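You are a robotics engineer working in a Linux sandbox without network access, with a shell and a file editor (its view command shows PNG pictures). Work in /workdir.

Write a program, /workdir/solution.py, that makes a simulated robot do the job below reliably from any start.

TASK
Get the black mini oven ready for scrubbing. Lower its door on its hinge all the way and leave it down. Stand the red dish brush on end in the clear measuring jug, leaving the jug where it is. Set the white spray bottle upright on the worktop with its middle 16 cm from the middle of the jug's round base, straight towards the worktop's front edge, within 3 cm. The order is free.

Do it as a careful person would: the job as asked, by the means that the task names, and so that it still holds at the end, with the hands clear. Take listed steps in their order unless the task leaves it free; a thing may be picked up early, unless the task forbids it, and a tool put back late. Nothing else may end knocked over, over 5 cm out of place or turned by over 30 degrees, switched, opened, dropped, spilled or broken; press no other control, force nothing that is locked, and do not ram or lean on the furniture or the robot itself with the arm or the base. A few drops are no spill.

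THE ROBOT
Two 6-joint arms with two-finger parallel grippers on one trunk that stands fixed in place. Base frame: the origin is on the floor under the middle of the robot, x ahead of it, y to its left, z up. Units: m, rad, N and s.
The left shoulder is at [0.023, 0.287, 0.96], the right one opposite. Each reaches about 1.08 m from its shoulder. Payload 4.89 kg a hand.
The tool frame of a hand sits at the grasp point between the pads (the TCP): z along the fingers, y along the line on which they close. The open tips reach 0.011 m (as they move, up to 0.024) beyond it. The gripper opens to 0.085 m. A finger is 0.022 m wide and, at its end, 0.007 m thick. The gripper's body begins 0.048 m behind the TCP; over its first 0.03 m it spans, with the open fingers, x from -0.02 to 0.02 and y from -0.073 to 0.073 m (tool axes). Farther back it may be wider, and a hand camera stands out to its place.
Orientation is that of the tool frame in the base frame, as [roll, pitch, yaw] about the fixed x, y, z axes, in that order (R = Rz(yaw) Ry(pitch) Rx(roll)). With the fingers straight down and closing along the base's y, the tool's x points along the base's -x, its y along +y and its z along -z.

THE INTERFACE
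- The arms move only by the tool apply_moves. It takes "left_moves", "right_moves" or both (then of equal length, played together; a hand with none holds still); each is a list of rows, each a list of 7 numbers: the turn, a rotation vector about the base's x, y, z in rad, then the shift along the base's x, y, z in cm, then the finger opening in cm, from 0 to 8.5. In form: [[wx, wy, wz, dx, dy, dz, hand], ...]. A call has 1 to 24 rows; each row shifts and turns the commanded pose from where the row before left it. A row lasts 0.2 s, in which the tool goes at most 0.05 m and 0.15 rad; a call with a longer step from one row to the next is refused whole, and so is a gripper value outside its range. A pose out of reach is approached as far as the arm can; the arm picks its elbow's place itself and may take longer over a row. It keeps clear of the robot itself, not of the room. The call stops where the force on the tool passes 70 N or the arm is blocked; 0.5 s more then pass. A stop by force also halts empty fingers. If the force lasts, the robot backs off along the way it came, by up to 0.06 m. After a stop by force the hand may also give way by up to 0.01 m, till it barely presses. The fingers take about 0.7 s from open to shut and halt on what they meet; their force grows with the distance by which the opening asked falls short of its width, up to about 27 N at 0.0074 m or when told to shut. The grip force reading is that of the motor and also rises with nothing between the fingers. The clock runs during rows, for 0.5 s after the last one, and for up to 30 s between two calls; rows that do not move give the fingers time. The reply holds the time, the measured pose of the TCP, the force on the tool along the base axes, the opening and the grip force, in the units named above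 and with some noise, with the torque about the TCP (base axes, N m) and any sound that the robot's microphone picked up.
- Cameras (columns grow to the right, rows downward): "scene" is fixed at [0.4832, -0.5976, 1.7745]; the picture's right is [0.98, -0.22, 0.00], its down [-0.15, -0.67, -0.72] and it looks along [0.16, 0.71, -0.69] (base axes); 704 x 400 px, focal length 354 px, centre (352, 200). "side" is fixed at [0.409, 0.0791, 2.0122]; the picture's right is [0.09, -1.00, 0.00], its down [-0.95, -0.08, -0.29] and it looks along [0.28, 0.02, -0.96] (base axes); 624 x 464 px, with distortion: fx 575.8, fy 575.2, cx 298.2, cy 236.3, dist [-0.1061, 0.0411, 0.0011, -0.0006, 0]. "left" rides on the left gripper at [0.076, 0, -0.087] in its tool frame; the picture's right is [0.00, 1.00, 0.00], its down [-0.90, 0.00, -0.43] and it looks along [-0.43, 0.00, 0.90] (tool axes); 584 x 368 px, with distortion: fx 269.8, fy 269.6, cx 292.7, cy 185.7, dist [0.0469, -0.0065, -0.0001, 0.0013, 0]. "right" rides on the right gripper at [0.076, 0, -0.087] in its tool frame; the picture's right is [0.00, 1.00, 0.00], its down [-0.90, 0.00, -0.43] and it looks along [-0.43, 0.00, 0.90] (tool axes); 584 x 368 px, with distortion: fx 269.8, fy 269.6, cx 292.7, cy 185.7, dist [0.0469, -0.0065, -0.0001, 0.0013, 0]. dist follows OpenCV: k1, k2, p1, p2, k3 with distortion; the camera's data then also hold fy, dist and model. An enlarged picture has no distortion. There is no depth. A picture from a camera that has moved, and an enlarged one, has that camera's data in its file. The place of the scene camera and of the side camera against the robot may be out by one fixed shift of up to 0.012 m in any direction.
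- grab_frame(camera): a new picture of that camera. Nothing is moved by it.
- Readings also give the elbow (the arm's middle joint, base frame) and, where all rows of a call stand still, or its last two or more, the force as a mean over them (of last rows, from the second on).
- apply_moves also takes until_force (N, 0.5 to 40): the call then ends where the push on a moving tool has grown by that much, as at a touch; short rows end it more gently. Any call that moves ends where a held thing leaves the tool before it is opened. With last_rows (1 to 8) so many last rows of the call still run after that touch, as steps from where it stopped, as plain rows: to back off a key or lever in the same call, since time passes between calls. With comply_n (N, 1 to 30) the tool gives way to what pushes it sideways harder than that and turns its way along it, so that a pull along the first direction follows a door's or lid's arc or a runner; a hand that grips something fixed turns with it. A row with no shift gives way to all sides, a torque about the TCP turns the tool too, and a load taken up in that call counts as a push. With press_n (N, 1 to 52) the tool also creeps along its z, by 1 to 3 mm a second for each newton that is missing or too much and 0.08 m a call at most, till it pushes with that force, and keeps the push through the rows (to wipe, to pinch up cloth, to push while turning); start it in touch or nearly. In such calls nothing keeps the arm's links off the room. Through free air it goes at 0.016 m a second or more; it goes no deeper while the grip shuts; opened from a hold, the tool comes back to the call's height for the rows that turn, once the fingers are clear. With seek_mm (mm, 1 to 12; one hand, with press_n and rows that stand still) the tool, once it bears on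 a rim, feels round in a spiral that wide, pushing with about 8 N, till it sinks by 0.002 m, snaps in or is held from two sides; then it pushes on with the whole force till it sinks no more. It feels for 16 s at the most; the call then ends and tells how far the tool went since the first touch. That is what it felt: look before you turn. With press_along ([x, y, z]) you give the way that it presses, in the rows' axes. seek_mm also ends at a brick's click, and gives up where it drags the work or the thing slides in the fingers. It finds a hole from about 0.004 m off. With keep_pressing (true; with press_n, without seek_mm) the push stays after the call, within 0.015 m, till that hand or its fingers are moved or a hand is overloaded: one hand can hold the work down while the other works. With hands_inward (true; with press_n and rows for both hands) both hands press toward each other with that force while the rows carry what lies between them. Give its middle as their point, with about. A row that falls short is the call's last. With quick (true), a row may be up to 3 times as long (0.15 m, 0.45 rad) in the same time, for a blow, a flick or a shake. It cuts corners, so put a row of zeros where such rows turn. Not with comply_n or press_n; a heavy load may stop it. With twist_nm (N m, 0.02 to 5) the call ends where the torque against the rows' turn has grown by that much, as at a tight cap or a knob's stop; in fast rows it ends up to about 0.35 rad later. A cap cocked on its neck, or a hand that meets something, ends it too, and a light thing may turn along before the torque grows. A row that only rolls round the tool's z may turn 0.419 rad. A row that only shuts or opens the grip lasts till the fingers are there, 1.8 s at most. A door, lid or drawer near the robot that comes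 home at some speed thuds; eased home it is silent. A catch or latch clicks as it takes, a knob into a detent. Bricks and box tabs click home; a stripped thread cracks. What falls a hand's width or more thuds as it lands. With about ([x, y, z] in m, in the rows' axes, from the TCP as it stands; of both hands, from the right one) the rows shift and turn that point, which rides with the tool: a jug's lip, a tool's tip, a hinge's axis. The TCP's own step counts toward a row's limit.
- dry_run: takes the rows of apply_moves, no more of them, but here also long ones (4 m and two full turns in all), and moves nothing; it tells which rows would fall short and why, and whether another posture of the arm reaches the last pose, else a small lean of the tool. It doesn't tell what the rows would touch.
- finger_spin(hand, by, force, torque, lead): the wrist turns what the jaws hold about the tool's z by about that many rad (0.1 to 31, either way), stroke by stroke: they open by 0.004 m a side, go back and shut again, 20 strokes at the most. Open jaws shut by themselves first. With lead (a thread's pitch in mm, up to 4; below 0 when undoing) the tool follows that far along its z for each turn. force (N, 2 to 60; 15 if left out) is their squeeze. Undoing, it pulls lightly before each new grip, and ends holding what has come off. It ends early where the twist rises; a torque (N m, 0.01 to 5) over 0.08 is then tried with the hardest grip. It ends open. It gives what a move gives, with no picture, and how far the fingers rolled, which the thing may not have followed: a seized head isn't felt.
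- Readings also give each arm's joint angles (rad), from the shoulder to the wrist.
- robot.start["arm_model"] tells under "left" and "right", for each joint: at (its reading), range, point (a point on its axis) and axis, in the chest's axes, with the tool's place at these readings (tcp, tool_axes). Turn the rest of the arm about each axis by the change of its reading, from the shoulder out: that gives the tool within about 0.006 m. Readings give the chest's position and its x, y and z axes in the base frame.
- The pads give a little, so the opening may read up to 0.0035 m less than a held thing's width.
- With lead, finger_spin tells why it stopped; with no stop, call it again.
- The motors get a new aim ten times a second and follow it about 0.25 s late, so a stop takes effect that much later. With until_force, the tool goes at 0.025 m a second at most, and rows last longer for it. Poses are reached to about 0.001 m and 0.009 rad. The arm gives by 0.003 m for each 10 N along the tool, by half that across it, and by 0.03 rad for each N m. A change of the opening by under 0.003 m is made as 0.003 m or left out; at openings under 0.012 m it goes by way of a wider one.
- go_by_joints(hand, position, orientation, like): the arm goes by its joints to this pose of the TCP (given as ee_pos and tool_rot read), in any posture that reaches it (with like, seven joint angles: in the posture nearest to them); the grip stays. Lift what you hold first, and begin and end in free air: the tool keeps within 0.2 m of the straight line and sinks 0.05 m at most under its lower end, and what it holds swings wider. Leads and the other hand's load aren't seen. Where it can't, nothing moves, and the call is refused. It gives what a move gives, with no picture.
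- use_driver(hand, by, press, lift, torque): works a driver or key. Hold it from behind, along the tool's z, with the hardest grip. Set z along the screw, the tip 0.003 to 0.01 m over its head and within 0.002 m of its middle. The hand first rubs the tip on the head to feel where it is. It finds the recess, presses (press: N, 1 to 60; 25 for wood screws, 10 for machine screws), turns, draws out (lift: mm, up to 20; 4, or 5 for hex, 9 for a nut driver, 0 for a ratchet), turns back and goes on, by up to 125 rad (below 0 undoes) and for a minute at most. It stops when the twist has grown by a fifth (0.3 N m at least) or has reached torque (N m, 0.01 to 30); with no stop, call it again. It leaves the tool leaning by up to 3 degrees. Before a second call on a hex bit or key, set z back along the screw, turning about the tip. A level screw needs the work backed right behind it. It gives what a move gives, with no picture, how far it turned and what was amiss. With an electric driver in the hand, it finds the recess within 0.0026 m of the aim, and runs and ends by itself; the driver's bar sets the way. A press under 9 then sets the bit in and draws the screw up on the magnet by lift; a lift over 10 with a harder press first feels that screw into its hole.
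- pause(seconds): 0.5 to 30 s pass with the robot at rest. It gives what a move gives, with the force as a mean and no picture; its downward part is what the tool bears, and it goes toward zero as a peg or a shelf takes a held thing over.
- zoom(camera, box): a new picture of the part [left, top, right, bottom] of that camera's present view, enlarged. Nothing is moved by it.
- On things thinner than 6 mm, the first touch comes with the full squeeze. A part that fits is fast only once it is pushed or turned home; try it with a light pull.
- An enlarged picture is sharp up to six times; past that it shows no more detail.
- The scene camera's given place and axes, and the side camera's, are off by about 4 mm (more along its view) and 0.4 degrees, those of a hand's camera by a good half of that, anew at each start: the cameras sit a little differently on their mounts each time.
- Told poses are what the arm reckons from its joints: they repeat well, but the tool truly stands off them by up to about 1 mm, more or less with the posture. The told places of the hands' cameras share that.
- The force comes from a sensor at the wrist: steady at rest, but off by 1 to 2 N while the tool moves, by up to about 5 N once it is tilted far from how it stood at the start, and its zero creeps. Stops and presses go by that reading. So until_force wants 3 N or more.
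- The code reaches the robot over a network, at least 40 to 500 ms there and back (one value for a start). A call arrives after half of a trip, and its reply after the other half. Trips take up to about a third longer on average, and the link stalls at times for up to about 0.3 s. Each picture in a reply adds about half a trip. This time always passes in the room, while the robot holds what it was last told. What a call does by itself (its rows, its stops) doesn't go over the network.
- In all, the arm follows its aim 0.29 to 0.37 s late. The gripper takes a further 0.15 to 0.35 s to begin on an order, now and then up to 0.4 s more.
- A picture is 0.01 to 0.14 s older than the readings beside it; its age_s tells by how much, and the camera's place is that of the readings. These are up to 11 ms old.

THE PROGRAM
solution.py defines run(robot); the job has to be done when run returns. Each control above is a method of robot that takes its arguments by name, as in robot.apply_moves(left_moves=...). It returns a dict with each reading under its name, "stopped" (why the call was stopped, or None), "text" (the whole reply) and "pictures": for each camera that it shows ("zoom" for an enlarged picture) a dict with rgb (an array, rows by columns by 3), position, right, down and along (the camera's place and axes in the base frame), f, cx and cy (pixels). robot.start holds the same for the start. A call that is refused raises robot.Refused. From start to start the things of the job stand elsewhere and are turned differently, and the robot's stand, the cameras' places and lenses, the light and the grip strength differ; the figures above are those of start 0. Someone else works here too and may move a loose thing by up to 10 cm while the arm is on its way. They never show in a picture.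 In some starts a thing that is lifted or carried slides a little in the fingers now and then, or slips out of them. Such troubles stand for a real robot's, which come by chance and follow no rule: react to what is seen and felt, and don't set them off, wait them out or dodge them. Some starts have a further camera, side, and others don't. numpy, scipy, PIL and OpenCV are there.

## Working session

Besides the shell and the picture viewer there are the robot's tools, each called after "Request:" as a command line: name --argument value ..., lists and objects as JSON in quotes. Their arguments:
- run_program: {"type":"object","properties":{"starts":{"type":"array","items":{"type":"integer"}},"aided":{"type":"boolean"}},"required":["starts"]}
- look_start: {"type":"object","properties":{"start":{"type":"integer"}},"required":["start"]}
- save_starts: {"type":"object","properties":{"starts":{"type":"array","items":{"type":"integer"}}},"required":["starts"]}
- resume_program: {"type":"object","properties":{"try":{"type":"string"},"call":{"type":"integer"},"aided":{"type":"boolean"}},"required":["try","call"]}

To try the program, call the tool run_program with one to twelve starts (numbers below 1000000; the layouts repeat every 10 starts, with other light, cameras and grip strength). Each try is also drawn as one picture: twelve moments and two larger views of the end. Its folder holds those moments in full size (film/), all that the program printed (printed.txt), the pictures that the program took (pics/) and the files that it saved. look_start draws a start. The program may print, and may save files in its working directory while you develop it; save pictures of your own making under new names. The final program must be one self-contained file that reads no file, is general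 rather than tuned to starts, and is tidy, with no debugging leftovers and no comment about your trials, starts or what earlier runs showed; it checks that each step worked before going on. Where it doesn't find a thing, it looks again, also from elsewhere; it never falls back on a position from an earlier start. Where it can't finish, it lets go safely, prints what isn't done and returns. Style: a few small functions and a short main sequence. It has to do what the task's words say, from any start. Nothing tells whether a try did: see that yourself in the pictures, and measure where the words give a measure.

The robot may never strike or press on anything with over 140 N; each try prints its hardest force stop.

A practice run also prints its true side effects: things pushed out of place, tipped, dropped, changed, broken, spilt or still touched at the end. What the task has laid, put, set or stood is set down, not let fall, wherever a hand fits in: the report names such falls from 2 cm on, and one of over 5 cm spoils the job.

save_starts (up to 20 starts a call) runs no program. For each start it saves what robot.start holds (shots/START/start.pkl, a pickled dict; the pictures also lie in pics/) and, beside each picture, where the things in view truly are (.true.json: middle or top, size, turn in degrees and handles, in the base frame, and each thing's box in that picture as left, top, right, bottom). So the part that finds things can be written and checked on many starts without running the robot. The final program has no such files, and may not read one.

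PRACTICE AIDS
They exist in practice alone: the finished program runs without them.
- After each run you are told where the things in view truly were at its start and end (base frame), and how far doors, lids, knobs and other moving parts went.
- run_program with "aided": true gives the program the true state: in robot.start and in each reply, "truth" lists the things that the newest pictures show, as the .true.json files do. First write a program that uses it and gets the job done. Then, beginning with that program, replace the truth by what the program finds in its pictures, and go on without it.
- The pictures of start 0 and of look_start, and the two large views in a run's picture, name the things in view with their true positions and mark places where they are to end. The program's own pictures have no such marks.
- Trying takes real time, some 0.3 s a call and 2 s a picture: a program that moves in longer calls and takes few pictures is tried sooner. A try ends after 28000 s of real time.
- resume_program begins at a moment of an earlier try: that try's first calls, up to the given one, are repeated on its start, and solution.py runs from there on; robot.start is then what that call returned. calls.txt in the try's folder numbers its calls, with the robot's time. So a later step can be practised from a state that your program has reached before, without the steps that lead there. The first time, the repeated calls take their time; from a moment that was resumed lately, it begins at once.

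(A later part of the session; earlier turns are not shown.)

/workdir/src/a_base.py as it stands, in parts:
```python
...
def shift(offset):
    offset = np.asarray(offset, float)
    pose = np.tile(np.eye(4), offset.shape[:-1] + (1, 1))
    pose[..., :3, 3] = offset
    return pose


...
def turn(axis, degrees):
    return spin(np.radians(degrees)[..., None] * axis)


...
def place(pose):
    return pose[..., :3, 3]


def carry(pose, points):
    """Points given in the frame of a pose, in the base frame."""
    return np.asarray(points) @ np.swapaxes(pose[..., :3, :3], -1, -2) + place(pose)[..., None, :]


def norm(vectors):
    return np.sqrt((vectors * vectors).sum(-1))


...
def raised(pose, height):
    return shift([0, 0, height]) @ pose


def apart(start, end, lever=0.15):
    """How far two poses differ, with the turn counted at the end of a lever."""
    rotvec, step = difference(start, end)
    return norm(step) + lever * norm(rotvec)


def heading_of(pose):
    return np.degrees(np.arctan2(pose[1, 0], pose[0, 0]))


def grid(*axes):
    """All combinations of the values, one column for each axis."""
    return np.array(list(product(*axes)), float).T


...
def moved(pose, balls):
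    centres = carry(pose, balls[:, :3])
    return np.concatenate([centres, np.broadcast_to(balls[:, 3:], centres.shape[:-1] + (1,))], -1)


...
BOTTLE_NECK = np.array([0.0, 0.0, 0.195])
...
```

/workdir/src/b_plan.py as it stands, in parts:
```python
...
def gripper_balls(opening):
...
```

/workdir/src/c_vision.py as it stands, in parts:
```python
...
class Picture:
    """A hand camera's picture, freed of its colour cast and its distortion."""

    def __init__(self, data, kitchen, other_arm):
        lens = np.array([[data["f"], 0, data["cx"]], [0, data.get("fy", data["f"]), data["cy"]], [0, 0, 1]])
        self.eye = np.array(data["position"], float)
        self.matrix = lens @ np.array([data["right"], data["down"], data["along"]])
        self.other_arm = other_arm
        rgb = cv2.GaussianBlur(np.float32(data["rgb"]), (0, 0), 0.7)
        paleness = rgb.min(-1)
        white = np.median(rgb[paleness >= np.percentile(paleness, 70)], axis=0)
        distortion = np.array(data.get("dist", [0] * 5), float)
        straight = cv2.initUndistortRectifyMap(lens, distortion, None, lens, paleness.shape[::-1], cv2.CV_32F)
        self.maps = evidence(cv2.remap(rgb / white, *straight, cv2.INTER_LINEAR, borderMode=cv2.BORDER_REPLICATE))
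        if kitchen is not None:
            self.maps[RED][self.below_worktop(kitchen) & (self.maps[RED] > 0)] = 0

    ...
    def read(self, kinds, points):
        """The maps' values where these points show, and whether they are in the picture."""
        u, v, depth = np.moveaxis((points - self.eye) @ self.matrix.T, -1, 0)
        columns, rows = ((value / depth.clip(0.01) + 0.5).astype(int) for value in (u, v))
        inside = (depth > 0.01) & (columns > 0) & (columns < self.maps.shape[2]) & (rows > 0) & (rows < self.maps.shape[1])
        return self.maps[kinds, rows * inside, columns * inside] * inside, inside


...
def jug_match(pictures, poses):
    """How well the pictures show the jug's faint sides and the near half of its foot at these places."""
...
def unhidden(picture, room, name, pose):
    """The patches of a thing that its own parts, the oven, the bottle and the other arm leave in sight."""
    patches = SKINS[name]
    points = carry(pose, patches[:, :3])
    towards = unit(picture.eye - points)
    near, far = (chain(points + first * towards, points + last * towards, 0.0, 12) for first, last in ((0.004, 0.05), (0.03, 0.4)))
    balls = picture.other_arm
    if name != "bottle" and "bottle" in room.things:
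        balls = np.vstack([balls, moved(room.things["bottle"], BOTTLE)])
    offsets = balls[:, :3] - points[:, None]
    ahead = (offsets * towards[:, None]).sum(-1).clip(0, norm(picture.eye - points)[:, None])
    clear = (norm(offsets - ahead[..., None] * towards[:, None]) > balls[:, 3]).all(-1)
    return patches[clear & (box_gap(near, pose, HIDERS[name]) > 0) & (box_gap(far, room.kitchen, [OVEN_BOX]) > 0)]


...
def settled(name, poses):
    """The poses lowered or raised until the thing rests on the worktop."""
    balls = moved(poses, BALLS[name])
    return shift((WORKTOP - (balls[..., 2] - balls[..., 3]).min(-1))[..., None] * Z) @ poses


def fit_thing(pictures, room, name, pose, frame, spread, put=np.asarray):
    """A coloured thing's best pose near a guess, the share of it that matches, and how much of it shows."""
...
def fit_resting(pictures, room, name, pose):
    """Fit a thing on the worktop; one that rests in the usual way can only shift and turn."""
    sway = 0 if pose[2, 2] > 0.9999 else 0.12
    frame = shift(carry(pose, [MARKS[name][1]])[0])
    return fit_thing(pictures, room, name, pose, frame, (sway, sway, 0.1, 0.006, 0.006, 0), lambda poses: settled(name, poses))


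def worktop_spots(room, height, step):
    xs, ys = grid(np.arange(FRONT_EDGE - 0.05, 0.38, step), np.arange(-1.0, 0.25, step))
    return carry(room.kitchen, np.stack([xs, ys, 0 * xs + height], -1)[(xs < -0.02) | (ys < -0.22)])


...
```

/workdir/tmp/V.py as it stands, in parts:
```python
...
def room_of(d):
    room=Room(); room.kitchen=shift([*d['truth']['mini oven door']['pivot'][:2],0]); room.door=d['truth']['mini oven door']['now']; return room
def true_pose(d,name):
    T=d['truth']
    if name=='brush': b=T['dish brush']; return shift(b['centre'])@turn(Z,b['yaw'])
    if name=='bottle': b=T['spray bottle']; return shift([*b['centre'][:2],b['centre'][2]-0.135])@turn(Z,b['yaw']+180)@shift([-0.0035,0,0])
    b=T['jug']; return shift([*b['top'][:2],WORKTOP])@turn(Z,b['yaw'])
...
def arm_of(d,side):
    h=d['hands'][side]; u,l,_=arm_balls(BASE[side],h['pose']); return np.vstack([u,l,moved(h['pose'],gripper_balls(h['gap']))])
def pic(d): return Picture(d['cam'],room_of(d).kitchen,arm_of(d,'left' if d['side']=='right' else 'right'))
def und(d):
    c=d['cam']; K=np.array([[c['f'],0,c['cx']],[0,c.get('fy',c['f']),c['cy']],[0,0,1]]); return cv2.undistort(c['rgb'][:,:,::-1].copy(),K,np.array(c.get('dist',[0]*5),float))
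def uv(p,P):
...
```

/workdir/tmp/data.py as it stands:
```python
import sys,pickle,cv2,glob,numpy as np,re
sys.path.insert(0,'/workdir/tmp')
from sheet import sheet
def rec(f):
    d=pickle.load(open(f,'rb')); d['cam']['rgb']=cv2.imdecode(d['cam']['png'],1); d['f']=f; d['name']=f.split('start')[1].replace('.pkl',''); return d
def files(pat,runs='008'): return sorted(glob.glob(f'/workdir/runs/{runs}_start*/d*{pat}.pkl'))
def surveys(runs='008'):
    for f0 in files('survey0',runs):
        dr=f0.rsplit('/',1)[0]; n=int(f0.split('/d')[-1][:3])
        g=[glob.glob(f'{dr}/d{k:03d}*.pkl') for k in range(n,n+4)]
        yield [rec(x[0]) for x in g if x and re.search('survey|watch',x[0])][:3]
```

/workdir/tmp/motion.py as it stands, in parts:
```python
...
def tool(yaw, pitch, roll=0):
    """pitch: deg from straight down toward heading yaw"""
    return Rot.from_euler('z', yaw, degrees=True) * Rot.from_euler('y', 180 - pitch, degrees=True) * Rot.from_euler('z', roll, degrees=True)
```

View /workdir/tmp/s.png

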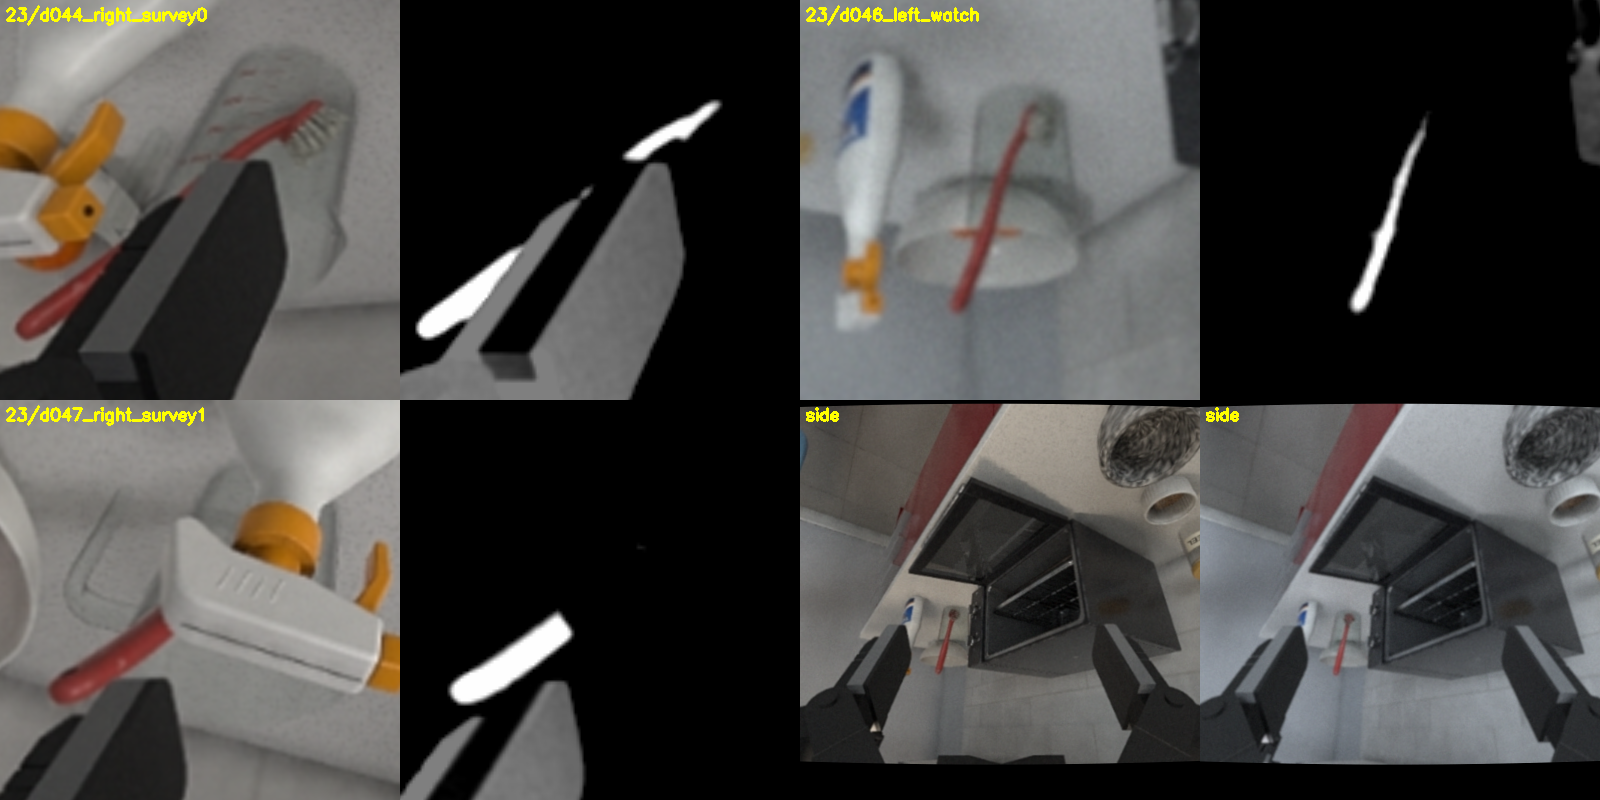

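```bash
cd /workdir; python3 - <<'EOF'
s=open('src/c_vision.py').read()
s=s.replace('other_arm','blockers').replace("the oven, the bottle and the other arm leave","the oven, the bottle and the robot leave")
s=s.replace('''def worktop_spots''','''def fit_held(pictures, room, name, pose, tool):
    """Fit a thing between the fingers, where it can slide and pivot between the pads."""
    return fit_thing(pictures, room, name, pose, tool, (0.08, 0.12, 0.02, 0.008, 0.0015, 0.008))


def worktop_spots''')
open('src/c_vision.py','w').write(s)
s=open('tmp/V.py').read()
s=s.replace("def pic(d): return Picture(d['cam'],room_of(d).kitchen,arm_of(d,'left' if d['side']=='right' else 'right'))","""def pic(d):
    h=d['hands'][d['side']]; f=gripper_balls(h['gap']); f=f[f[:,3]<0.015]*[1,1,1,1.25]
    return Picture(d['cam'],room_of(d).kitchen,np.vstack([arm_of(d,'left' if d['side']=='right' else 'right'),moved(h['pose'],f)]))""")
open('tmp/V.py','w').write(s)
EOF
cd tmp; cat >> data.py <<'EOF'
def pairs(pat,runs='008'):
    for f in files('left_'+pat,runs):
        dr=f.rsplit('/',1)[0]; n=int(f.split('/d')[-1][:3]); g=glob.glob(f'{dr}/d{n+1:03d}_right*.pkl')
        if g: yield rec(f),rec(g[0])
EOF
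cat > n1.py <<'EOF'
from V import *
rng=np.random.default_rng(1)
for l,r in pairs('near'):
    room=room_of(r); P=[pic(l),pic(r)]; tool=r['hands']['right']['pose']
    name='brush' if r['hands']['right']['gap']>0.048 else 'bottle'
    tr=r['truth']['dish brush' if name=='brush' else 'spray bottle']
    if tr['tilt']: continue
    T=true_pose(r,name); out=l['name'][:7]+' '+name[:2]
    for k in range(2):
        g=shift([*rng.normal(size=2)*0.003,0])@T@turn(Z,rng.normal()*(3 if name=='bottle' else 1))
        pose,share,found=fit_resting(P,room,name,settled(name,g))
        m=[-0.07,0,-0.01] if name=='brush' else BOTTLE_NECK
        e=(carry(pose,[m])[0]-carry(T,[m])[0])@tool[:3,:3]
        out+=' | %3.0f %3.0f %3.0f'%tuple(e*1000)+' y%4.0f'%((heading_of(pose)-heading_of(T)+180)%360-180)+' %.2f %.3f'%(share,found)
    print(out)
EOF
cat > h1.py <<'EOF'
from V import *
last=None
for name in ('brush','bottle'):
  for l,r in pairs('held'+name):
    room=room_of(r); P=[pic(l),pic(r)]; h=r['hands']['right']; tool=h['pose']; n=int(l['name'][4:7])
    new=last!=(l['name'][:2],n-2); last=(l['name'][:2],n)
    if new: grip=h['grip']; print(); print(l['name'][:7],name,end=' ')
    pose,share,found=fit_held(P,room,name,tool@grip,tool); ch=apart(grip,np.linalg.inv(tool)@pose,0.05); grip=np.linalg.inv(tool)@pose
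    tr=r['truth']['dish brush' if name=='brush' else 'spray bottle']
    e=place(pose)-tr['centre'] if name=='brush' else carry(pose,[[0.0035,0,0.135]])[0]-tr['centre']
    print('[e%.0f t%d/%.0f s%.0f c%.0f]'%(norm(e)*1000,tr['tilt'],np.degrees(np.arccos(min(1,pose[2,2]))),share*100,ch*1000),end='',flush=True)
EOF
export OMP_NUM_THREADS=1; python3 n1.py > /tmp/o1 2>&1 & python3 h1.py > /tmp/o2 2>&1; wait; cat /tmp/o1 /tmp/o2
```

```text
20/d007 br |  -2   3  -1 y   1 0.84 0.018 |  -2   4  -1 y   1 0.84 0.018
20/d009 br |  -2   4  -0 y   1 0.87 0.022 |  -2   3  -0 y   1 0.87 0.022
20/d028 bo |  -2  -0   4 y   5 0.51 0.004 |  -2  -0   4 y   5 0.51 0.004
20/d030 bo |   1   0  -2 y   3 0.68 0.007 |   1   0  -2 y   3 0.69 0.007
21/d007 br |  -1   1  -0 y  -1 0.88 0.019 |  -0   1   0 y  -1 0.88 0.019
21/d009 br |  -1   1  -0 y  -1 0.90 0.023 |  -1   1  -0 y  -1 0.90 0.023
21/d028 bo |   2  -1   4 y   0 0.55 0.006 |   2  -2   4 y   1 0.55 0.006
21/d030 bo |   1  -1   3 y  -0 0.53 0.005 |   2  -1   3 y  -0 0.55 0.005
22/d007 br |   1   1   0 y   0 0.72 0.017 |   1   2   0 y   0 0.73 0.017
22/d009 br |   5   1   1 y   0 0.74 0.020 |   4   1   1 y   0 0.74 0.020
22/d030 bo |   0  -2   1 y   0 0.53 0.004 |   0  -2   1 y   0 0.53 0.004
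22/d032 bo |   1  -2   2 y  -1 0.56 0.004 |   1  -2   2 y  -1 0.57 0.004
23/d007 br |  -1   2   0 y   0 0.84 0.018 |  -1   2   0 y   1 0.84 0.018
23/d009 br |  -4   2   0 y   0 0.86 0.021 |  -4   2   0 y   0 0.86 0.021
23/d026 bo |   3   0   6 y   1 0.46 0.006 |   3   0   6 y   1 0.47 0.006
23/d028 bo |   2   0   4 y   1 0.41 0.005 |   2   0   4 y   2 0.40 0.005
24/d007 br |  -1  -0   1 y  -0 0.87 0.032 |  -1  -0   1 y  -0 0.87 0.032
24/d009 br |   1   0  -0 y  -0 0.92 0.046 |   1   0  -0 y  -0 0.92 0.047
24/d024 br |  -6  -2   0 y  -1 0.86 0.021 |  -3  -2   0 y  -1 0.86 0.020
24/d026 br |  -1   1  -0 y  -0 0.86 0.024 |  -1   1  -0 y  -0 0.86 0.024
24/d047 bo |   1  -2   2 y   1 0.60 0.006 |   1  -2   2 y   1 0.60 0.006
24/d049 bo |   0  -1   0 y   0 0.57 0.005 |   0  -1   0 y  -0 0.58 0.005
25/d007 br |   3   1   0 y   0 0.86 0.019 |   3   1   0 y   0 0.86 0.019
25/d009 br |   2   1   0 y   0 0.88 0.023 |   2   1   0 y   0 0.88 0.024
25/d018 br |   5  -1   0 y  -1 0.86 0.019 |  -2  -0   0 y  -1 0.85 0.019
25/d020 br |   3  -0   0 y  -1 0.88 0.022 |   3  -0   0 y  -1 0.87 0.022
25/d039 bo |  -0   1   0 y   1 0.67 0.009 |  -0   1   0 y   1 0.66 0.009
25/d041 bo |   0  -0  -1 y   0 0.70 0.010 |  -1   1   1 y  -1 0.72 0.010
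26/d007 br |  -2  -1   0 y   1 0.88 0.019 |  -2  -1   0 y   1 0.88 0.019
26/d009 br |  -3  -0   0 y   0 0.89 0.021 |  -3  -0   0 y  -0 0.89 0.021
26/d077 bo |  -2   2   4 y  -0 0.83 0.009 |  -2   1   4 y  -1 0.83 0.009
26/d079 bo |   2   0  -4 y  -4 0.80 0.009 |   1  -0  -3 y  -3 0.80 0.009
27/d007 br |  -2   3  -1 y   0 0.92 0.020 |  -3   3  -1 y   0 0.92 0.020
27/d009 br |  -3   3  -1 y  -0 0.92 0.023 |  -3   3  -1 y  -0 0.92 0.023
27/d066 bo |   1  -1   2 y   0 0.59 0.007 |   0  -0   1 y   0 0.61 0.007
27/d068 bo |   0  -0   1 y   0 0.61 0.006 |   0  -0   1 y   1 0.61 0.006
28/d007 br |  -6   2  -2 y  -0 0.82 0.018 |  -6   2  -2 y  -0 0.82 0.018
28/d009 br |  -5   2  -1 y  -0 0.84 0.021 |  -5   2  -1 y  -0 0.84 0.021
28/d030 bo |   2   0  -3 y  -0 0.42 0.003 |   2  -0  -4 y  -4 0.43 0.003
28/d032 bo |   2  -0  -5 y  -5 0.73 0.006 |   3  -0  -5 y  -5 0.72 0.006
29/d007 br |  -1   4  -0 y  -0 0.82 0.020 |  -1   3  -0 y  -1 0.82 0.020
29/d009 br |  -2   3  -1 y  -1 0.84 0.023 |  -2   3  -1 y  -1 0.83 0.023
29/d030 bo |   1   2   3 y   0 0.68 0.009 |   1   2   3 y   0 0.68 0.009
29/d032 bo |   1   2   3 y  -0 0.68 0.009 |   1   2   2 y  -0 0.67 0.008

20/d011 brush [e19 t0/7 s81 c24][e18 t2/9 s81 c2][e13 t26/32 s89 c8][e12 t49/56 s90 c5][e7 t72/75 s85 c8][e6 t93/93 s91 c5][e6 t93/93 s90 c1]
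21/d011 brush [e6 t1/3 s88 c8][e6 t8/11 s88 c1][e6 t29/34 s90 c3][e6 t50/55 s91 c1][e5 t71/75 s89 c1][e5 t90/92 s89 c1][e2 t94/94 s90 c6]
22/d011 brush [e3 t0/3 s67 c5][e3 t8/9 s78 c3][e3 t28/28 s88 c3][e7 t47/47 s93 c4][e5 t66/66 s92 c3][e4 t82/82 s91 c7][e3 t92/94 s90 c2][e4 t92/92 s89 c3]
23/d011 brush [e10 t1/2 s89 c12][e9 t18/18 s89 c8][e8 t42/42 s88 c9][e7 t62/64 s91 c3][e7 t83/85 s92 c2][e7 t91/92 s90 c3]
24/d011 brush [e2 t1/4 s90 c5][e12 t3/9 s79 c15][e10 t5/6 s87 c6][e9 t6/3 s90 c2][e10 t1/5 s87 c2]
24/d028 brush [e7 t0/3 s87 c10][e5 t2/6 s87 c4][e9 t19/24 s91 c11][e8 t38/42 s91 c5][e8 t56/59 s90 c2][e4 t74/76 s90 c7][e5 t91/92 s89 c8][e5 t90/92 s87 c6]
25/d011 brush [e2 t0/3 s91 c5][e2 t19/21 s91 c10]
25/d022 brush [e3 t0/4 s91 c7][e3 t5/11 s89 c4][e3 t27/28 s90 c3][e3 t48/48 s90 c3][e5 t69/68 s89 c4][e6 t91/89 s91 c2][e6 t93/92 s92 c2]
26/d011 brush [e3 t0/6 s89 c9][e8 t1/9 s88 c7][e13 t24/33 s88 c9][e14 t47/56 s84 c2][e12 t70/78 s81 c5][e12 t92/96 s80 c4][e11 t93/97 s81 c3][e4 t116/100 s60 c23][e12 t105/78 s77 c14][e17 t99/71 s78 c10][e16 t73/56 s75 c3][e12 t56/50 s79 c13][e12 t50/43 s79 c1][e14 t51/35 s79 c6][e28 t55/37 s84 c29][e20 t61/25 s83 c13][e20 t69/16 s73 c4][e16 t74/12 s68 c13]
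26/d054 brush [e10 t137/7 s73 c15][e11 t134/11 s77 c8][e14 t145/24 s84 c4][e18 t147/45 s83 c10][e14 t142/55 s78 c16][e14 t131/69 s78 c1][e14 t116/80 s79 c3][e15 t102/89 s77 c1][e10 t87/95 s76 c5][e11 t89/99 s74 c4]
27/d011 brush [e4 t0/1 s91 c5][e5 t1/2 s89 c3][e5 t25/26 s93 c3][e4 t48/49 s90 c3]
27/d026 brush [e13 t134/13 s49 c24][e12 t117/17 s47 c13][e16 t118/21 s55 c12][e34 t117/14 s59 c25][e27 t114/10 s60 c11][e25 t115/16 s48 c6]
27/d045 brush [e18 t129/8 s71 c26][e26 t136/21 s77 c16][e28 t145/41 s88 c6][e11 t146/49 s79 c27][e8 t136/66 s74 c6][e10 t122/80 s76 c4][e9 t105/90 s71 c11][e7 t89/97 s69 c10][e9 t88/97 s69 c9]
28/d011 brush [e7 t0/3 s89 c9][e7 t4/3 s89 c2][e7 t24/24 s89 c6][e7 t44/43 s93 c2][e7 t63/62 s89 c3][e6 t80/78 s90 c2][e6 t92/93 s90 c2][e6 t92/93 s90 c1]
29/d011 brush [e7 t0/4 s90 c10][e7 t3/5 s90 c2][e5 t18/19 s87 c5][e14 t37/37 s88 c20][e12 t56/60 s90 c9][e7 t73/75 s90 c10][e5 t88/90 s91 c5][e5 t93/93 s91 c4]
20/d032 bottle [e3 t0/3 s70 c8][e6 t0/2 s77 c7][e7 t0/1 s83 c6][e6 t2/2 s81 c7][e9 t3/4 s73 c8][e18 t2/6 s59 c18]
21/d032 bottle [e2 t0/1 s63 c4][e4 t0/0 s70 c5][e3 t0/1 s53 c6][e5 t0/0 s46 c8][e5 t0/1 s47 c2]
22/d034 bottle [e7 t0/5 s49 c23][e4 t0/1 s78 c25][e3 t0/0 s72 c2][e2 t1/2 s58 c7][e3 t0/0 s58 c2]
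23/d030 bottle [e4 t1/2 s55 c10][e5 t1/2 s63 c10][e4 t1/2 s60 c3][e4 t2/2 s56 c4][e5 t2/2 s53 c1]
24/d051 bottle [e12 t8/14 s50 c62][e8 t9/6 s67 c47][e4 t8/8 s77 c14][e4 t4/5 s70 c3][e6 t5/6 s70 c4][e4 t4/5 s78 c4][e4 t5/6 s79 c3][e4 t9/9 s78 c1][e4 t4/5 s78 c1][e4 t5/5 s79 c1][e5 t4/6 s77 c3][e4 t4/6 s77 c1][e5 t4/5 s73 c2][e4 t4/6 s66 c4][e4 t4/6 s58 c4][e3 t7/8 s59 c2][e4 t3/6 s58 c1][e4 t4/6 s59 c2][e4 t7/8 s60 c3][e3 t3/6 s57 c6][e3 t4/6 s58 c2][e4 t7/8 s60 c1]
25/d043 bottle [e4 t1/1 s82 c6][e4 t1/1 s82 c1][e4 t5/4 s85 c9][e4 t5/4 s83 c3][e6 t10/8 s72 c6][e6 t0/1 s74 c3]
26/d081 bottle [e2 t0/2 s75 c9][e8 t0/3 s68 c20]
27/d070 bottle [e5 t0/5 s68 c18][e4 t0/1 s77 c19][e4 t4/4 s71 c11][e4 t0/0 s70 c1]
28/d034 bottle [e10 t0/5 s72 c28][e4 t0/0 s72 c28][e6 t0/0 s73 c5][e8 t0/1 s68 c2][e12 t1/2 s66 c5]
29/d034 bottle [e3 t0/1 s66 c4][e4 t0/2 s79 c6][e2 t0/2 s73 c3][e2 t0/2 s64 c1][e2 t0/2 s63 c1]
```

```bash
cd /workdir/tmp; cat > h2.py <<'EOF'
from V import *
last=None; name=sys.argv[1]; R=float(sys.argv[2])
for l,r in pairs('held'+name):
    room=room_of(r); P=[pic(l),pic(r)]; h=r['hands']['right']; tool=h['pose']; n=int(l['name'][4:7])
    tr=r['truth']['dish brush' if name=='brush' else 'spray bottle']
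    new=last!=(l['name'][:2],n-2); last=(l['name'][:2],n)
    if new:
        grip=h['grip']; print(); print(l['name'][:7],end=' ')
        if name=='brush' and tr['tilt']>100:
            grip=max([grip@turn(Y,-5)@turn(X,a) for a in (138,-138)],key=lambda g:fit_held(P,room,name,tool@g,tool)[2])
    p0,s0,f0=fit_thing(P,room,name,tool@grip,tool,(0.01,0.005,0.005,0.001,0.002,0.001))
    p1,s1,f1=fit_held(P,room,name,tool@grip,tool)
    sl=f1>R*f0
    pose=p1 if sl else tool@grip
    grip=np.linalg.inv(tool)@pose
    e=place(pose)-tr['centre'] if name=='brush' else carry(pose,[[0.0035,0,0.135]])[0]-tr['centre']
    print('[%se%.0f t%d/%.0f s%.0f r%.0f]'%('*'*int(sl),norm(e)*1000,tr['tilt'],np.degrees(np.arccos(min(1,pose[2,2]))),s0*100,(f1/f0-1)*100),end='',flush=True)
EOF
export OMP_NUM_THREADS=1; python3 h2.py brush 1.15 > /tmp/o1 2>&1 & python3 h2.py bottle 1.15 > /tmp/o2 2>&1; wait; cat /tmp/o1 /tmp/o2
```

```text
20/d011 [e1 t0/0 s88 r12][e0 t2/2 s87 r7][e1 t26/25 s89 r10][e1 t49/49 s91 r8][e1 t72/72 s87 r4][e1 t93/93 s92 r3][e1 t93/92 s90 r4]
21/d011 [e1 t1/0 s89 r6][e2 t8/9 s89 r5][e2 t29/29 s90 r4][e2 t50/49 s91 r4][e2 t71/71 s90 r2][e2 t90/89 s89 r3][e1 t94/92 s89 r3]
22/d011 [e1 t0/0 s71 r1][e1 t8/8 s79 r1][e1 t28/28 s90 r4][e2 t47/47 s94 r6][e2 t66/66 s93 r6][e2 t82/81 s90 r5][e2 t92/92 s91 r2][e1 t92/92 s90 r3]
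23/d011 [e1 t1/0 s89 r5][e2 t18/18 s86 r10][e6 t42/39 s89 r4][e5 t62/59 s88 r8][e6 t83/80 s89 r9][e6 t91/88 s87 r10]
24/d011 [e1 t1/0 s90 r0][e1 t3/3 s86 r3][e1 t5/5 s91 r-0][e1 t6/5 s91 r4][e1 t1/0 s89 r2]
24/d028 [e1 t0/0 s85 r9][e1 t2/2 s86 r7][e1 t19/19 s87 r5][e1 t38/38 s89 r3][e1 t56/56 s87 r8][e1 t74/74 s83 r9][e2 t91/91 s84 r7][e1 t90/90 s84 r8]
25/d011 [e1 t0/0 s91 r2][e7 t19/14 s81 r14]
25/d022 [e1 t0/0 s89 r4][e1 t5/5 s88 r4][e1 t27/27 s89 r4][e2 t48/48 s92 r1][e1 t69/69 s92 r2][e2 t91/90 s92 r2][e2 t93/93 s92 r4]
26/d011 [e0 t0/0 s88 r9][e1 t1/1 s88 r8][e1 t24/24 s88 r10][e1 t47/47 s87 r5][e1 t70/70 s89 r3][e2 t92/92 s90 r4][e3 t93/93 s89 r5][*e22 t116/100 s68 r40][e21 t105/79 s76 r1][e21 t99/70 s74 r3][e21 t73/52 s73 r2][e21 t56/52 s64 r8][e21 t50/46 s67 r1][e20 t51/37 s65 r7][e20 t55/28 s61 r7][e20 t61/19 s68 r1][e20 t69/10 s54 r13][e20 t74/5 s50 r10]
26/d054 [e4 t137/138 s75 r12][e3 t134/134 s78 r7][e3 t145/145 s77 r15][e4 t147/148 s74 r11][e4 t142/141 s78 r7][e3 t131/129 s79 r7][e4 t116/114 s79 r4][e4 t102/100 s80 r-2][e3 t87/85 s81 r5][e3 t89/87 s78 r7]
27/d011 [e1 t0/0 s90 r2][e1 t1/1 s91 r2][e1 t25/25 s93 r3][e1 t48/48 s89 r3]
27/d026 [*e4 t134/136 s30 r167][e5 t117/137 s68 r9][e6 t118/139 s72 r6][e5 t117/137 s71 r7][*e7 t114/134 s65 r19][e7 t115/136 s77 r-0]
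27/d045 [e2 t129/138 s56 r5][e3 t136/145 s59 r5][e2 t145/152 s67 r8][e2 t146/148 s70 r2][e2 t136/135 s72 r1][e2 t122/120 s75 r-1][e1 t105/104 s77 r-0][e2 t89/88 s75 r0][e2 t88/87 s73 r3]
28/d011 [e1 t0/0 s85 r8][e0 t4/4 s84 r9][e0 t24/24 s87 r11][e1 t44/44 s92 r6][e1 t63/63 s91 r6][e1 t80/80 s91 r4][e1 t92/92 s90 r4][e1 t92/93 s90 r5]
29/d011 [e1 t0/0 s86 r6][e1 t3/4 s85 r5][e1 t18/17 s86 r2][e1 t37/37 s90 r14][e1 t56/56 s92 r7][e1 t73/73 s92 r5][e1 t88/88 s93 r1][e1 t93/93 s91 r5]
20/d032 [e0 t0/0 s65 r7][e1 t0/0 s79 r2][e1 t0/0 s82 r4][e1 t2/0 s78 r4][e1 t3/0 s68 r5][e1 t2/0 s54 r7]
21/d032 [e0 t0/0 s64 r-1][e1 t0/0 s70 r0][e1 t0/0 s51 r0][e1 t0/0 s43 r8][e1 t0/0 s45 r6]
22/d034 [e1 t0/0 s65 r-1][e1 t0/0 s78 r0][e1 t0/0 s72 r-0][e1 t1/0 s58 r-2][e1 t0/0 s57 r-0]
23/d030 [e0 t1/0 s56 r0][e1 t1/0 s59 r10][*e4 t1/2 s54 r15][e4 t2/3 s54 r2][e4 t2/3 s52 r-2]
24/d051 [*e12 t8/14 s26 r101][*e8 t9/6 s24 r119][e7 t8/6 s69 r8][e8 t4/4 s62 r10][e8 t5/3 s62 r8][e8 t4/5 s71 r6][e7 t5/3 s73 r4][e8 t9/6 s71 r8][e8 t4/5 s70 r8][e8 t5/3 s74 r5][e8 t4/6 s70 r7][e8 t4/6 s70 r7][e9 t4/5 s65 r7][e8 t4/4 s59 r8][*e3 t4/5 s49 r18][e3 t7/7 s60 r-0][e4 t3/5 s57 r-1][e4 t4/5 s58 r-1][e4 t7/7 s60 r0][e2 t3/5 s56 r1][e3 t4/5 s57 r0][e4 t7/7 s60 r-2]
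25/d043 [e1 t1/0 s79 r5][e2 t1/0 s81 r2][e1 t5/1 s78 r9][e1 t5/1 s74 r11][e1 t10/6 s67 r9][*e6 t0/1 s64 r16]
26/d081 [e1 t0/0 s73 r5][e2 t0/0 s63 r7]
27/d070 [e2 t0/0 s70 r10][e1 t0/0 s72 r4][*e4 t4/3 s59 r23][e4 t0/0 s71 r-0]
28/d034 [e0 t0/0 s68 r9][e0 t0/0 s68 r7][e1 t0/0 s67 r8][e1 t0/0 s62 r4][e1 t1/0 s57 r7]
29/d034 [e0 t0/0 s63 r0][e1 t0/0 s77 r6][e1 t0/0 s74 r0][e1 t0/0 s62 r4][e1 t0/0 s63 r3]
```

```bash
cd /workdir/tmp; cat > j2.py <<'EOF'
from V import *
last=None
for name in sys.argv[1:]:
 for l,r in pairs(name):
    room=room_of(r); P=[pic(l),pic(r)]; n=int(l['name'][4:7])
    new=last!=(l['name'][:2],n-2); last=(l['name'][:2],n)
    if new: print(); print(l['name'][:7],end=' ')
    T=true_pose(r,'jug'); o=np.c_[grid(*[np.arange(-0.12,0.121,0.005)]*2).T,np.zeros(49*49)]; poses=shift(o)@T; d=norm(o)
    m=[jug_match([p],poses) for p in P]; s=m[0]+m[1]
    print('[%.0f/%.0f %.0f/%.0f %.0f/%.0f]'%tuple(100*x for q in (m[0],m[1],s) for x in (q[d<0.012].max(),q[d>0.03].max())),end='')
EOF
export OMP_NUM_THREADS=1; python3 j2.py heldbrush > /tmp/o1 2>&1 & python3 j2.py heldbottle > /tmp/o2 2>&1; wait; cat /tmp/o1 /tmp/o2 | cut -c1-190
```

```text
20/d011 [92/49 29/28 116/64][92/51 32/25 119/68][92/53 76/47 165/63][92/49 31/47 123/65][92/46 6/24 87/48][92/51 0/0 92/51][91/49 0/0 91/49]
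21/d011 [89/57 47/28 136/77][90/59 56/36 146/67][90/59 13/36 91/57][89/58 62/43 151/71][89/56 16/25 101/59][90/58 0/0 90/58][88/58 0/0 88/58]
22/d011 [90/59 0/4 90/59][89/59 0/5 89/59][92/50 58/37 138/58][69/59 81/41 138/78][79/55 41/30 107/54][77/48 9/23 72/49][89/60 0/0 89/60][89/58 0/0 89/58]
23/d011 [50/54 18/30 65/75][62/55 39/33 82/69][73/58 70/53 140/110][72/56 8/22 80/56][84/56 0/0 84/56][83/51 0/0 83/51]
24/d011 [55/43 21/30 60/65][55/43 26/27 51/61][51/43 36/27 70/56][59/37 0/12 59/39][58/40 0/0 58/40]
24/d028 [24/37 0/0 24/37][63/34 0/17 63/42][57/40 69/37 119/61][55/37 88/52 138/75][59/37 47/58 104/76][60/42 0/20 60/42][54/34 0/0 54/34][51/39 0/0 51/39]
25/d011 [46/42 30/37 53/59][35/40 32/37 54/68]
25/d022 [40/63 30/48 64/81][40/54 36/42 63/82][68/53 55/66 110/85][87/76 60/53 145/83][88/53 0/18 88/56][89/63 0/0 89/63][90/62 0/0 90/62]
26/d011 [39/72 42/39 69/85][46/69 34/42 61/87][76/48 54/63 87/93][83/40 56/68 130/70][85/41 2/18 88/48][85/45 0/0 85/45][76/39 0/0 76/39][84/61 9/22 89/66][89/59 4/21 91/60][86/56 1/16 83/55
26/d054 [77/57 0/0 77/57][67/59 0/0 67/59][54/37 0/0 54/37][26/54 0/0 26/54][52/52 0/0 52/52][59/38 0/4 59/38][74/57 2/10 75/60][79/55 0/16 79/55][77/53 0/0 77/53][75/51 0/0 75/51]
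27/d011 [26/49 26/25 52/70][29/52 29/21 56/72][49/53 66/46 104/77][55/40 70/59 116/75]
27/d026 [32/40 59/39 85/64][25/47 64/34 87/52][55/44 55/31 107/44][52/40 0/16 52/41][53/38 0/0 53/38][56/41 0/0 56/41]
27/d045 [50/44 0/0 50/44][51/43 0/0 51/43][36/43 0/0 36/43][57/48 0/2 57/48][48/42 0/18 48/41][47/43 0/14 47/46][52/45 0/0 52/45][54/37 0/0 54/37][50/38 0/0 50/38]
28/d011 [91/54 21/12 101/55][91/53 28/17 106/63][91/52 82/37 162/58][90/52 30/42 107/65][91/59 52/43 126/64][89/49 9/23 86/54][91/53 0/0 91/53][90/53 0/0 90/53]
29/d011 [87/52 0/8 87/52][86/49 0/7 86/49][86/48 32/35 114/48][87/45 46/42 125/55][87/56 60/34 142/76][87/52 15/37 98/70][89/54 0/0 89/54][88/53 0/0 88/53]
20/d032 [95/55 0/7 95/55][95/57 0/0 95/57][93/53 0/0 93/53][93/68 0/0 93/68][90/62 0/8 90/62][93/57 9/30 95/57]
21/d032 [91/58 0/34 91/58][25/36 0/27 25/37][83/85 1/68 73/108][91/56 43/64 126/77][91/57 41/68 127/81]
22/d034 [88/55 0/25 88/55][45/57 0/33 45/57][43/62 8/61 51/91][88/55 36/70 116/122][87/62 36/66 114/109]
23/d030 [82/61 0/19 82/61][64/62 0/31 64/62][31/63 9/59 26/87][81/51 56/47 128/93][82/60 52/61 130/90]
24/d051 [52/40 0/17 52/44][35/37 2/28 35/54][48/47 11/41 57/78][55/45 27/47 80/74][62/53 23/58 71/85][54/54 30/49 76/84][61/52 37/57 87/91][59/48 45/57 77/82][57/52 31/52 81/89][54/52 31/58 
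25/d043 [92/71 1/9 91/71][91/67 0/0 91/67][87/68 0/0 87/68][90/69 0/2 90/69][91/64 21/41 102/66][88/66 16/32 91/66]
26/d081 [68/65 0/0 68/65][67/49 0/0 67/49]
27/d070 [49/47 0/17 49/47][-8/53 21/34 6/60][57/47 41/58 93/92][56/51 38/53 82/88]
28/d034 [91/62 0/0 91/62][75/56 0/2 75/56][49/56 0/8 49/58][85/81 2/16 85/81][91/58 9/17 89/58]
29/d034 [85/58 0/22 85/58][52/52 0/20 52/52][31/54 5/58 30/81][85/58 61/55 137/84][85/52 69/58 137/87]
```

```bash
cd /workdir; grep -v truth runs/008_start22/log.txt | sed -n '/bottle grip/,/TODO/p' | cut -c1-170; grep -v truth runs/008_start22/log.txt | sed -n '/insertion/,/TODO/p' | tail -12 | cut -c1-200; cat tmp/fake.py tmp/t1.py
```

```text
bottle grip [ 65.  25. 180.] 0.0295 0.0113
route right gap 0.0374 cost 0.8354 [ 0.573 -0.326  1.308  0.584 -0.32   1.299  0.795 -0.179  1.175  0.908 -0.12   1.146]
move right [ 0.585 -0.32   1.298] gap 0.0465 F [ 0.2 -0.6 -0.2] None 
move right [ 0.796 -0.179  1.175] gap 0.0465 F [-1.7 -1.5 -2.2] None 
move right [ 0.908 -0.12   1.146] gap 0.0465 F [-1.3 -1.6 -2.6] None 
move right [ 0.927 -0.078  1.125] gap 0.0465 F [-1.3 -2.1 -2.3] None 
move right [ 0.942 -0.046  1.108] gap 0.0465 F [-1.4 -1.8 -2.4] None 
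move right [ 0.942 -0.046  1.108] gap 0.0301 F [-1.7 -1.4 -2.5] None 
move right [ 0.942 -0.046  1.147] gap 0.0301 F [ -1.4  -1.8 -10.3] None 
set down [ 0.724 -0.217  0.91 ] 90.0 0.04
route right gap 0.0345 cost 0.4966 [ 0.942 -0.046  1.147  0.813 -0.056  1.142  0.727 -0.218  1.154  0.72  -0.223  1.148]
move right [ 0.813 -0.055  1.143] gap 0.0301 F [ -0.9  -1.5 -10.8] None 
move right [ 0.769 -0.136  1.149] gap 0.0301 F [ -0.5  -1.8 -10.5] None 
move right [ 0.726 -0.219  1.154] gap 0.0301 F [ -0.9  -1.6 -10.5] None 
move right [ 0.72  -0.223  1.148] gap 0.0301 F [ -0.4  -1.6 -10.4] None 
set down [ 0.724 -0.217  0.91 ] 90.0 0.04
move right [ 0.721 -0.225  1.132] gap 0.0301 F [-1.1 -1.9 -9.6] None 
move right [ 0.721 -0.224  1.108] gap 0.0301 F [-1.  -1.5 -9.4] stopped in row 9 (right hand): the force on the tool changed by as much as was asked; the commanded pose n
floor [-0.    -0.     0.001]
move right [ 0.721 -0.224  1.108] gap 0.0609 F [-0.7 -1.4 -2.5] None 
move right [ 0.692 -0.287  1.108] gap 0.0609 F [-0.9 -1.7 -2.8] None 
look right (-0.29, -0.34, 1.37) [0. 0. 0.]
route right gap 0.0387 cost 0.6849 [ 0.692 -0.287  1.108  0.618 -0.274  1.126  0.573 -0.121  1.255  0.58  -0.082  1.303]
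move right [ 0.618 -0.275  1.125] gap 0.0609 F [-0.5 -1.9 -2.3] None 
move right [ 0.572 -0.119  1.256] gap 0.0609 F [0.6 0.  0.2] None 
move right [ 0.581 -0.083  1.302] gap 0.0609 F [ 0.8 -0.2 -0.3] None 
move right [ 0.581 -0.083  1.302] gap 0.0851 F [ 0.5 -0.3 -0.2] None 
look left (-0.27, 0.1, 1.36) [0. 0. 0.]
move left [0.557 0.268 1.337] gap 0.0851 F [ 0.1  0.3 -1.7] None 
look right (-0.29, -0.64, 1.37) [0. 0. 0.]
move right [ 0.574 -0.326  1.309] gap 0.0851 F [ 1.1 -0.3 -0.6] None 
TODO ['the oven door is not down']
floor [-0.001  0.    -0.001]
move right [ 0.878 -0.286  1.114] gap 0.0248 F [-0.1  0.2 -1.9] None 
move right [ 0.878 -0.286  1.114] gap 0.0399 F [ 0.1  0.1 -1.4] None 
move right [ 0.813 -0.309  1.125] gap 0.0399 F [ 0.  -0.3 -1.4] None 
look right (-0.29, -0.34, 1.37) [0. 0. 0.]
move right [ 0.581 -0.081  1.303] gap 0.0399 F [ 0.7 -0.5 -0.2] None 
move right [ 0.581 -0.081  1.303] gap 0.0851 F [ 0.4 -0.5  0. ] None 
look left (-0.27, 0.1, 1.36) [0. 0. 0.]
move left [0.557 0.268 1.337] gap 0.0851 F [-0.2  0.5 -1.6] None 
look right (-0.29, -0.64, 1.37) [0. 0. 0.]
move right [ 0.573 -0.326  1.308] gap 0.0851 F [ 0.3 -0.4 -0.1] None 
TODO ['the bottle does not stand in its place', 'the oven door is not down']
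import sys,pickle,numpy as np,copy
sys.path.insert(0,'/workdir/tmp'); sys.path.insert(0,'/workdir')
from lib import load
from scipy.spatial.transform import Rotation as Rot
class Fake:
    """kinematic stand-in"""
    class Refused(Exception): pass
    def __init__(s,n):
        s.start,s.th=load(n); s.start['truth']=list(s.th.values()); s.s=dict(s.start); s.s['text']=''; s.s['stopped']=None; s.hands=[]
    def apply_moves(s,left_moves=None,right_moves=None,**kw):
        s.s['stopped']=None
        for side,rows in (('left',left_moves),('right',right_moves)):
            for r in rows or []:
                assert len(rows)<=24 and np.linalg.norm(r[:3])<=0.15 and np.linalg.norm(r[3:6])<=5
                s.s[side+'_ee_pos']=np.add(s.s[side+'_ee_pos'],np.array(r[3:6])/100)
                s.s[side+'_tool_rot']=(Rot.from_rotvec(r[:3])*Rot.from_euler('xyz',s.s[side+'_tool_rot'])).as_euler('xyz')
                z=s.s[side+'_ee_pos']
                s.s[side+'_finger_gap']=max(r[6]/100, 0.024 if z[2]<1 or abs(s.s[side+'_finger_gap']-0.024)<1e-6 else 0.012 if z[2]>1.13 and s.s[side+'_finger_gap']<0.041 and abs(s.s[side+'_finger_gap']-0.03)>1e-6 else 0.03) if r[6]<1 else r[6]/100
            if rows and kw.get('until_force')==4 and abs(rows[0][5]+0.39)<0.03:
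                s.s['stopped']='touch'; s.s[side+'_ee_pos']=s.s[side+'_ee_pos']+[0,0,0.02]
        return dict(s.s)
    def grab_frame(s,**k): return dict(s.s)
    zoom=dry_run=pause=grab_frame
from fake import *
import solution as S, time, traceback
quiet='-q' in sys.argv
out=[]
def lg(*a):
    if a[0] in ('move','fingers','snap','floor','','look','  truth','TODO','insertion'): return
    if a[0]=='route': a=a[:6]
    out.append(' '.join(str(round(float(x),3) if isinstance(x,(float,np.floating)) else x) for x in a))
S.log=lg; S.print=lambda *a:None
def scenario(r,rng):
    """random layout like the seen ones"""
    T=r.th; px=rng.choice([.627,.677,.727,.777,.827]); py=rng.choice([.22,.27,.32,.37]); K=np.array([px,py,0]); T['mini oven door']['pivot']=[px,py,.932]
    room=S.Room(); room.kitchen=S.shift(K)
    while True:
        j=K+[rng.uniform(.02,.2),rng.uniform(-.56,-.38),.91]; b=K+[rng.uniform(.08,.22),rng.uniform(-.5,-.28),.91]; c=K+[rng.uniform(-.16,.05),rng.uniform(-.52,-.12),.93]; yaw=rng.uniform(-180,180)
        room.things={'jug':S.shift(j)@S.turn(S.Z,-90)}
        bp=S.shift(b)@S.turn(S.Z,90)
        if room.gap(S.moved(bp,S.BOTTLE),('worktop',))<0.012: continue
        room.things['bottle']=bp
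        if room.gap(S.moved(S.shift(c)@S.turn(S.Z,yaw),S.BRUSH),('worktop',))<0.008: continue
        break
    T['jug']['top']=list(j); T['spray bottle']['centre']=list(b); T['dish brush']['centre']=list(c); T['dish brush']['yaw']=yaw
    out.append(f'K {px} {py} jug {np.round(j-K,3)[:2]} bottle {np.round(b-K,3)[:2]} brush {np.round(c-K,3)[:2]} {yaw:.0f}')
first=True
def adopt(hand):
    if not hand.room.things: a0(hand)
    return {'jug','brush','bottle'}
a0=S.adopt; S.adopt=adopt
for n in [int(a) for a in sys.argv[1:] if a[0]!='-']:
    out.clear(); t=time.time(); r=Fake(n%20); S.TRUTH.clear()
    if n>=20: scenario(r,np.random.default_rng(n))
    try: S.run(r)
    except S.Trouble as e: out.append('TROUBLE FATAL '+str(e))
    bad=any('TROUBLE' in o for o in out)
    print('==',n,round(time.time()-t,1),'BAD' if bad else 'ok')
    if bad or not quiet: print('\n'.join('   '+o for o in out[:22] if not(quiet and o.startswith('route') and float(o.split()[3])>0.009)))
```

```bash
cd /workdir/tmp; cat > sl.py <<'EOF'
from V import *
for name,key in (('bottle','spray bottle'),('brush','dish brush')):
  last=None
  for l,r in pairs('held'+name):
    if l['name'][:2] not in ('24','25','26','27'): continue
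    h=r['hands']['right']; tool=h['pose']; n=int(l['name'][4:7]); tr=r['truth'][key]
    new=last!=(l['name'][:2],n-2); last=(l['name'][:2],n)
    if new:
        g=h['grip']; print(); print(l['name'][:7],name,'dip %.0f head %.0f'%(np.degrees(np.arcsin(-tool[2,2])),np.degrees(np.arctan2(tool[1,2],tool[0,2]))),'x up %.1f'%tool[2,0],end=' '); k=0
        rr=rec(glob.glob(r['f'].rsplit('/',1)[0]+f'/d{n-1:03d}*')[0]); c0=(np.array(rr['truth'][key]['centre']))
        T0=raised(tool,-0.04); ref=(c0-place(T0))@tool[:3,:3]
    k+=1
    if k<9: print(np.round(((np.array(tr['centre'])-place(tool))@tool[:3,:3]-ref)*1000).astype(int),tr['tilt'],round(h['gap']*1000),end=' | ')
EOF
python3 sl.py; grep -n "left the tool" -r ../runs/008_start2*/log.txt | cut -c1-220
```

```text
24/d051 bottle dip 20 head 55 x up 0.9 [-15   6  -2] 8 33 | [-15   6  -2] 9 33 | [-16   6  -1] 8 33 | [-16   6  -2] 4 33 | [-16   6  -2] 5 33 | [-16   6  -2] 4 33 | [-16   6  -1] 5 33 | [-16   5  -2] 9 33 | 
25/d043 bottle dip 25 head 75 x up -0.9 [-1 -1  1] 1 30 | [-2  0  1] 1 30 | [0 0 1] 5 30 | [-1  0  0] 5 30 | [-1  0  1] 10 30 | [0 0 1] 0 30 | 
26/d081 bottle dip 25 head 45 x up -0.9 [ 0 -1  1] 0 30 | [ 0 -1 -1] 0 30 | 
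27/d070 bottle dip 20 head 55 x up 0.9 [0 1 1] 0 30 | [0 0 0] 0 30 | [-1  0 -1] 4 30 | [-1  1 -2] 0 30 | 
24/d011 brush dip 65 head -33 x up -0.4 [ 0 -1  1] 1 20 | [ 0 -1  1] 3 20 | [ 0 -1  1] 5 20 | [ 0 -1  0] 6 20 | [ 1 -1  1] 1 20 | 
24/d028 brush dip 78 head -29 x up -0.0 [0 0 1] 0 26 | [0 1 1] 2 26 | [1 1 1] 19 26 | [0 1 1] 38 26 | [1 1 1] 56 26 | [1 1 1] 74 26 | [0 1 2] 91 26 | [0 0 1] 90 26 | 
25/d011 brush dip 89 head 10 x up -0.0 [0 0 1] 0 25 | [ 1 -1  7] 19 25 | 
25/d022 brush dip 78 head -85 x up 0.0 [0 0 1] 0 25 | [1 0 1] 5 25 | [0 0 1] 27 25 | [0 0 2] 48 25 | [0 1 2] 69 25 | [-1  1  2] 91 25 | [-1  0  2] 93 25 | 
26/d011 brush dip 78 head -35 x up -0.0 [0 0 1] 0 25 | [0 1 1] 1 25 | [0 0 1] 24 25 | [0 1 1] 47 25 | [1 0 0] 70 25 | [2 0 1] 92 25 | [2 0 0] 93 25 | [  8   0 -20] 116 18 | 
26/d054 brush dip 71 head -9 x up 0.3 [ 1  3 -1] 137 21 | [0 3 0] 134 21 | [ 0  3 -1] 145 21 | [ 1  3 -1] 147 20 | [2 3 0] 142 20 | [1 3 0] 131 20 | [2 3 0] 116 20 | [ 3  3 -1] 102 20 | 
27/d011 brush dip 75 head -117 x up 0.3 [0 0 0] 0 25 | [0 0 0] 1 25 | [ 0 -1  0] 25 25 | [0 0 0] 48 25 | 
27/d026 brush dip 66 head -38 x up 0.0 [ 0 -3  1] 134 16 | [ 0 -4  4] 117 14 | [-1 -5  5] 118 14 | [-1 -4  5] 117 14 | [-1 -3  4] 114 14 | [-1 -3  4] 115 14 | 
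27/d045 brush dip 90 head 163 x up -0.0 [0 1 1] 129 21 | [0 2 2] 136 21 | [0 2 2] 145 21 | [0 1 2] 146 21 | [-1  1  3] 136 21 | [0 1 2] 122 21 | [-1  1  1] 105 21 | [0 1 2] 89 21 | ../runs/008_start25/log.txt:32:move right [ 0.755 -0.058  1.087] gap 0.0 F [-0.6  1.1  0.5] stopped in row 4 (right hand): the held thing left the tool; the commanded pose is now the measured one 
../runs/008_start25/log.txt:33:TROUBLE the right arm did not get there: stopped in row 4 (right hand): the held thing left the tool; the commanded pose is now the measured one
../runs/008_start26/log.txt:44:move right [ 0.924 -0.191  1.112] gap 0.0176 F [4.2 3.9 2.4] stopped in row 5 (right hand): the held thing left the tool; the commanded pose is now the measured one 
../runs/008_start26/log.txt:45:TROUBLE the right arm did not get there: stopped in row 5 (right hand): the held thing left the tool; the commanded pose is now the measured one
../runs/008_start26/log.txt:151:move right [ 0.901 -0.054  1.143] gap 0.0 F [3.1 0.9 3.3] stopped in row 4 (right hand): the held thing left the tool; the commanded pose is now the measured one 
../runs/008_start26/log.txt:152:TROUBLE the right arm did not get there: stopped in row 4 (right hand): the held thing left the tool; the commanded pose is now the measured one
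../runs/008_start27/log.txt:33:move right [ 0.807 -0.165  1.22 ] gap 0.0 F [-2.1  3.3 -1. ] stopped in row 4 (right hand): the held thing left the tool; the commanded pose is now the measured one ['heard: thud']
../runs/008_start27/log.txt:34:TROUBLE the right arm did not get there: stopped in row 4 (right hand): the held thing left the tool; the commanded pose is now the measured one
```

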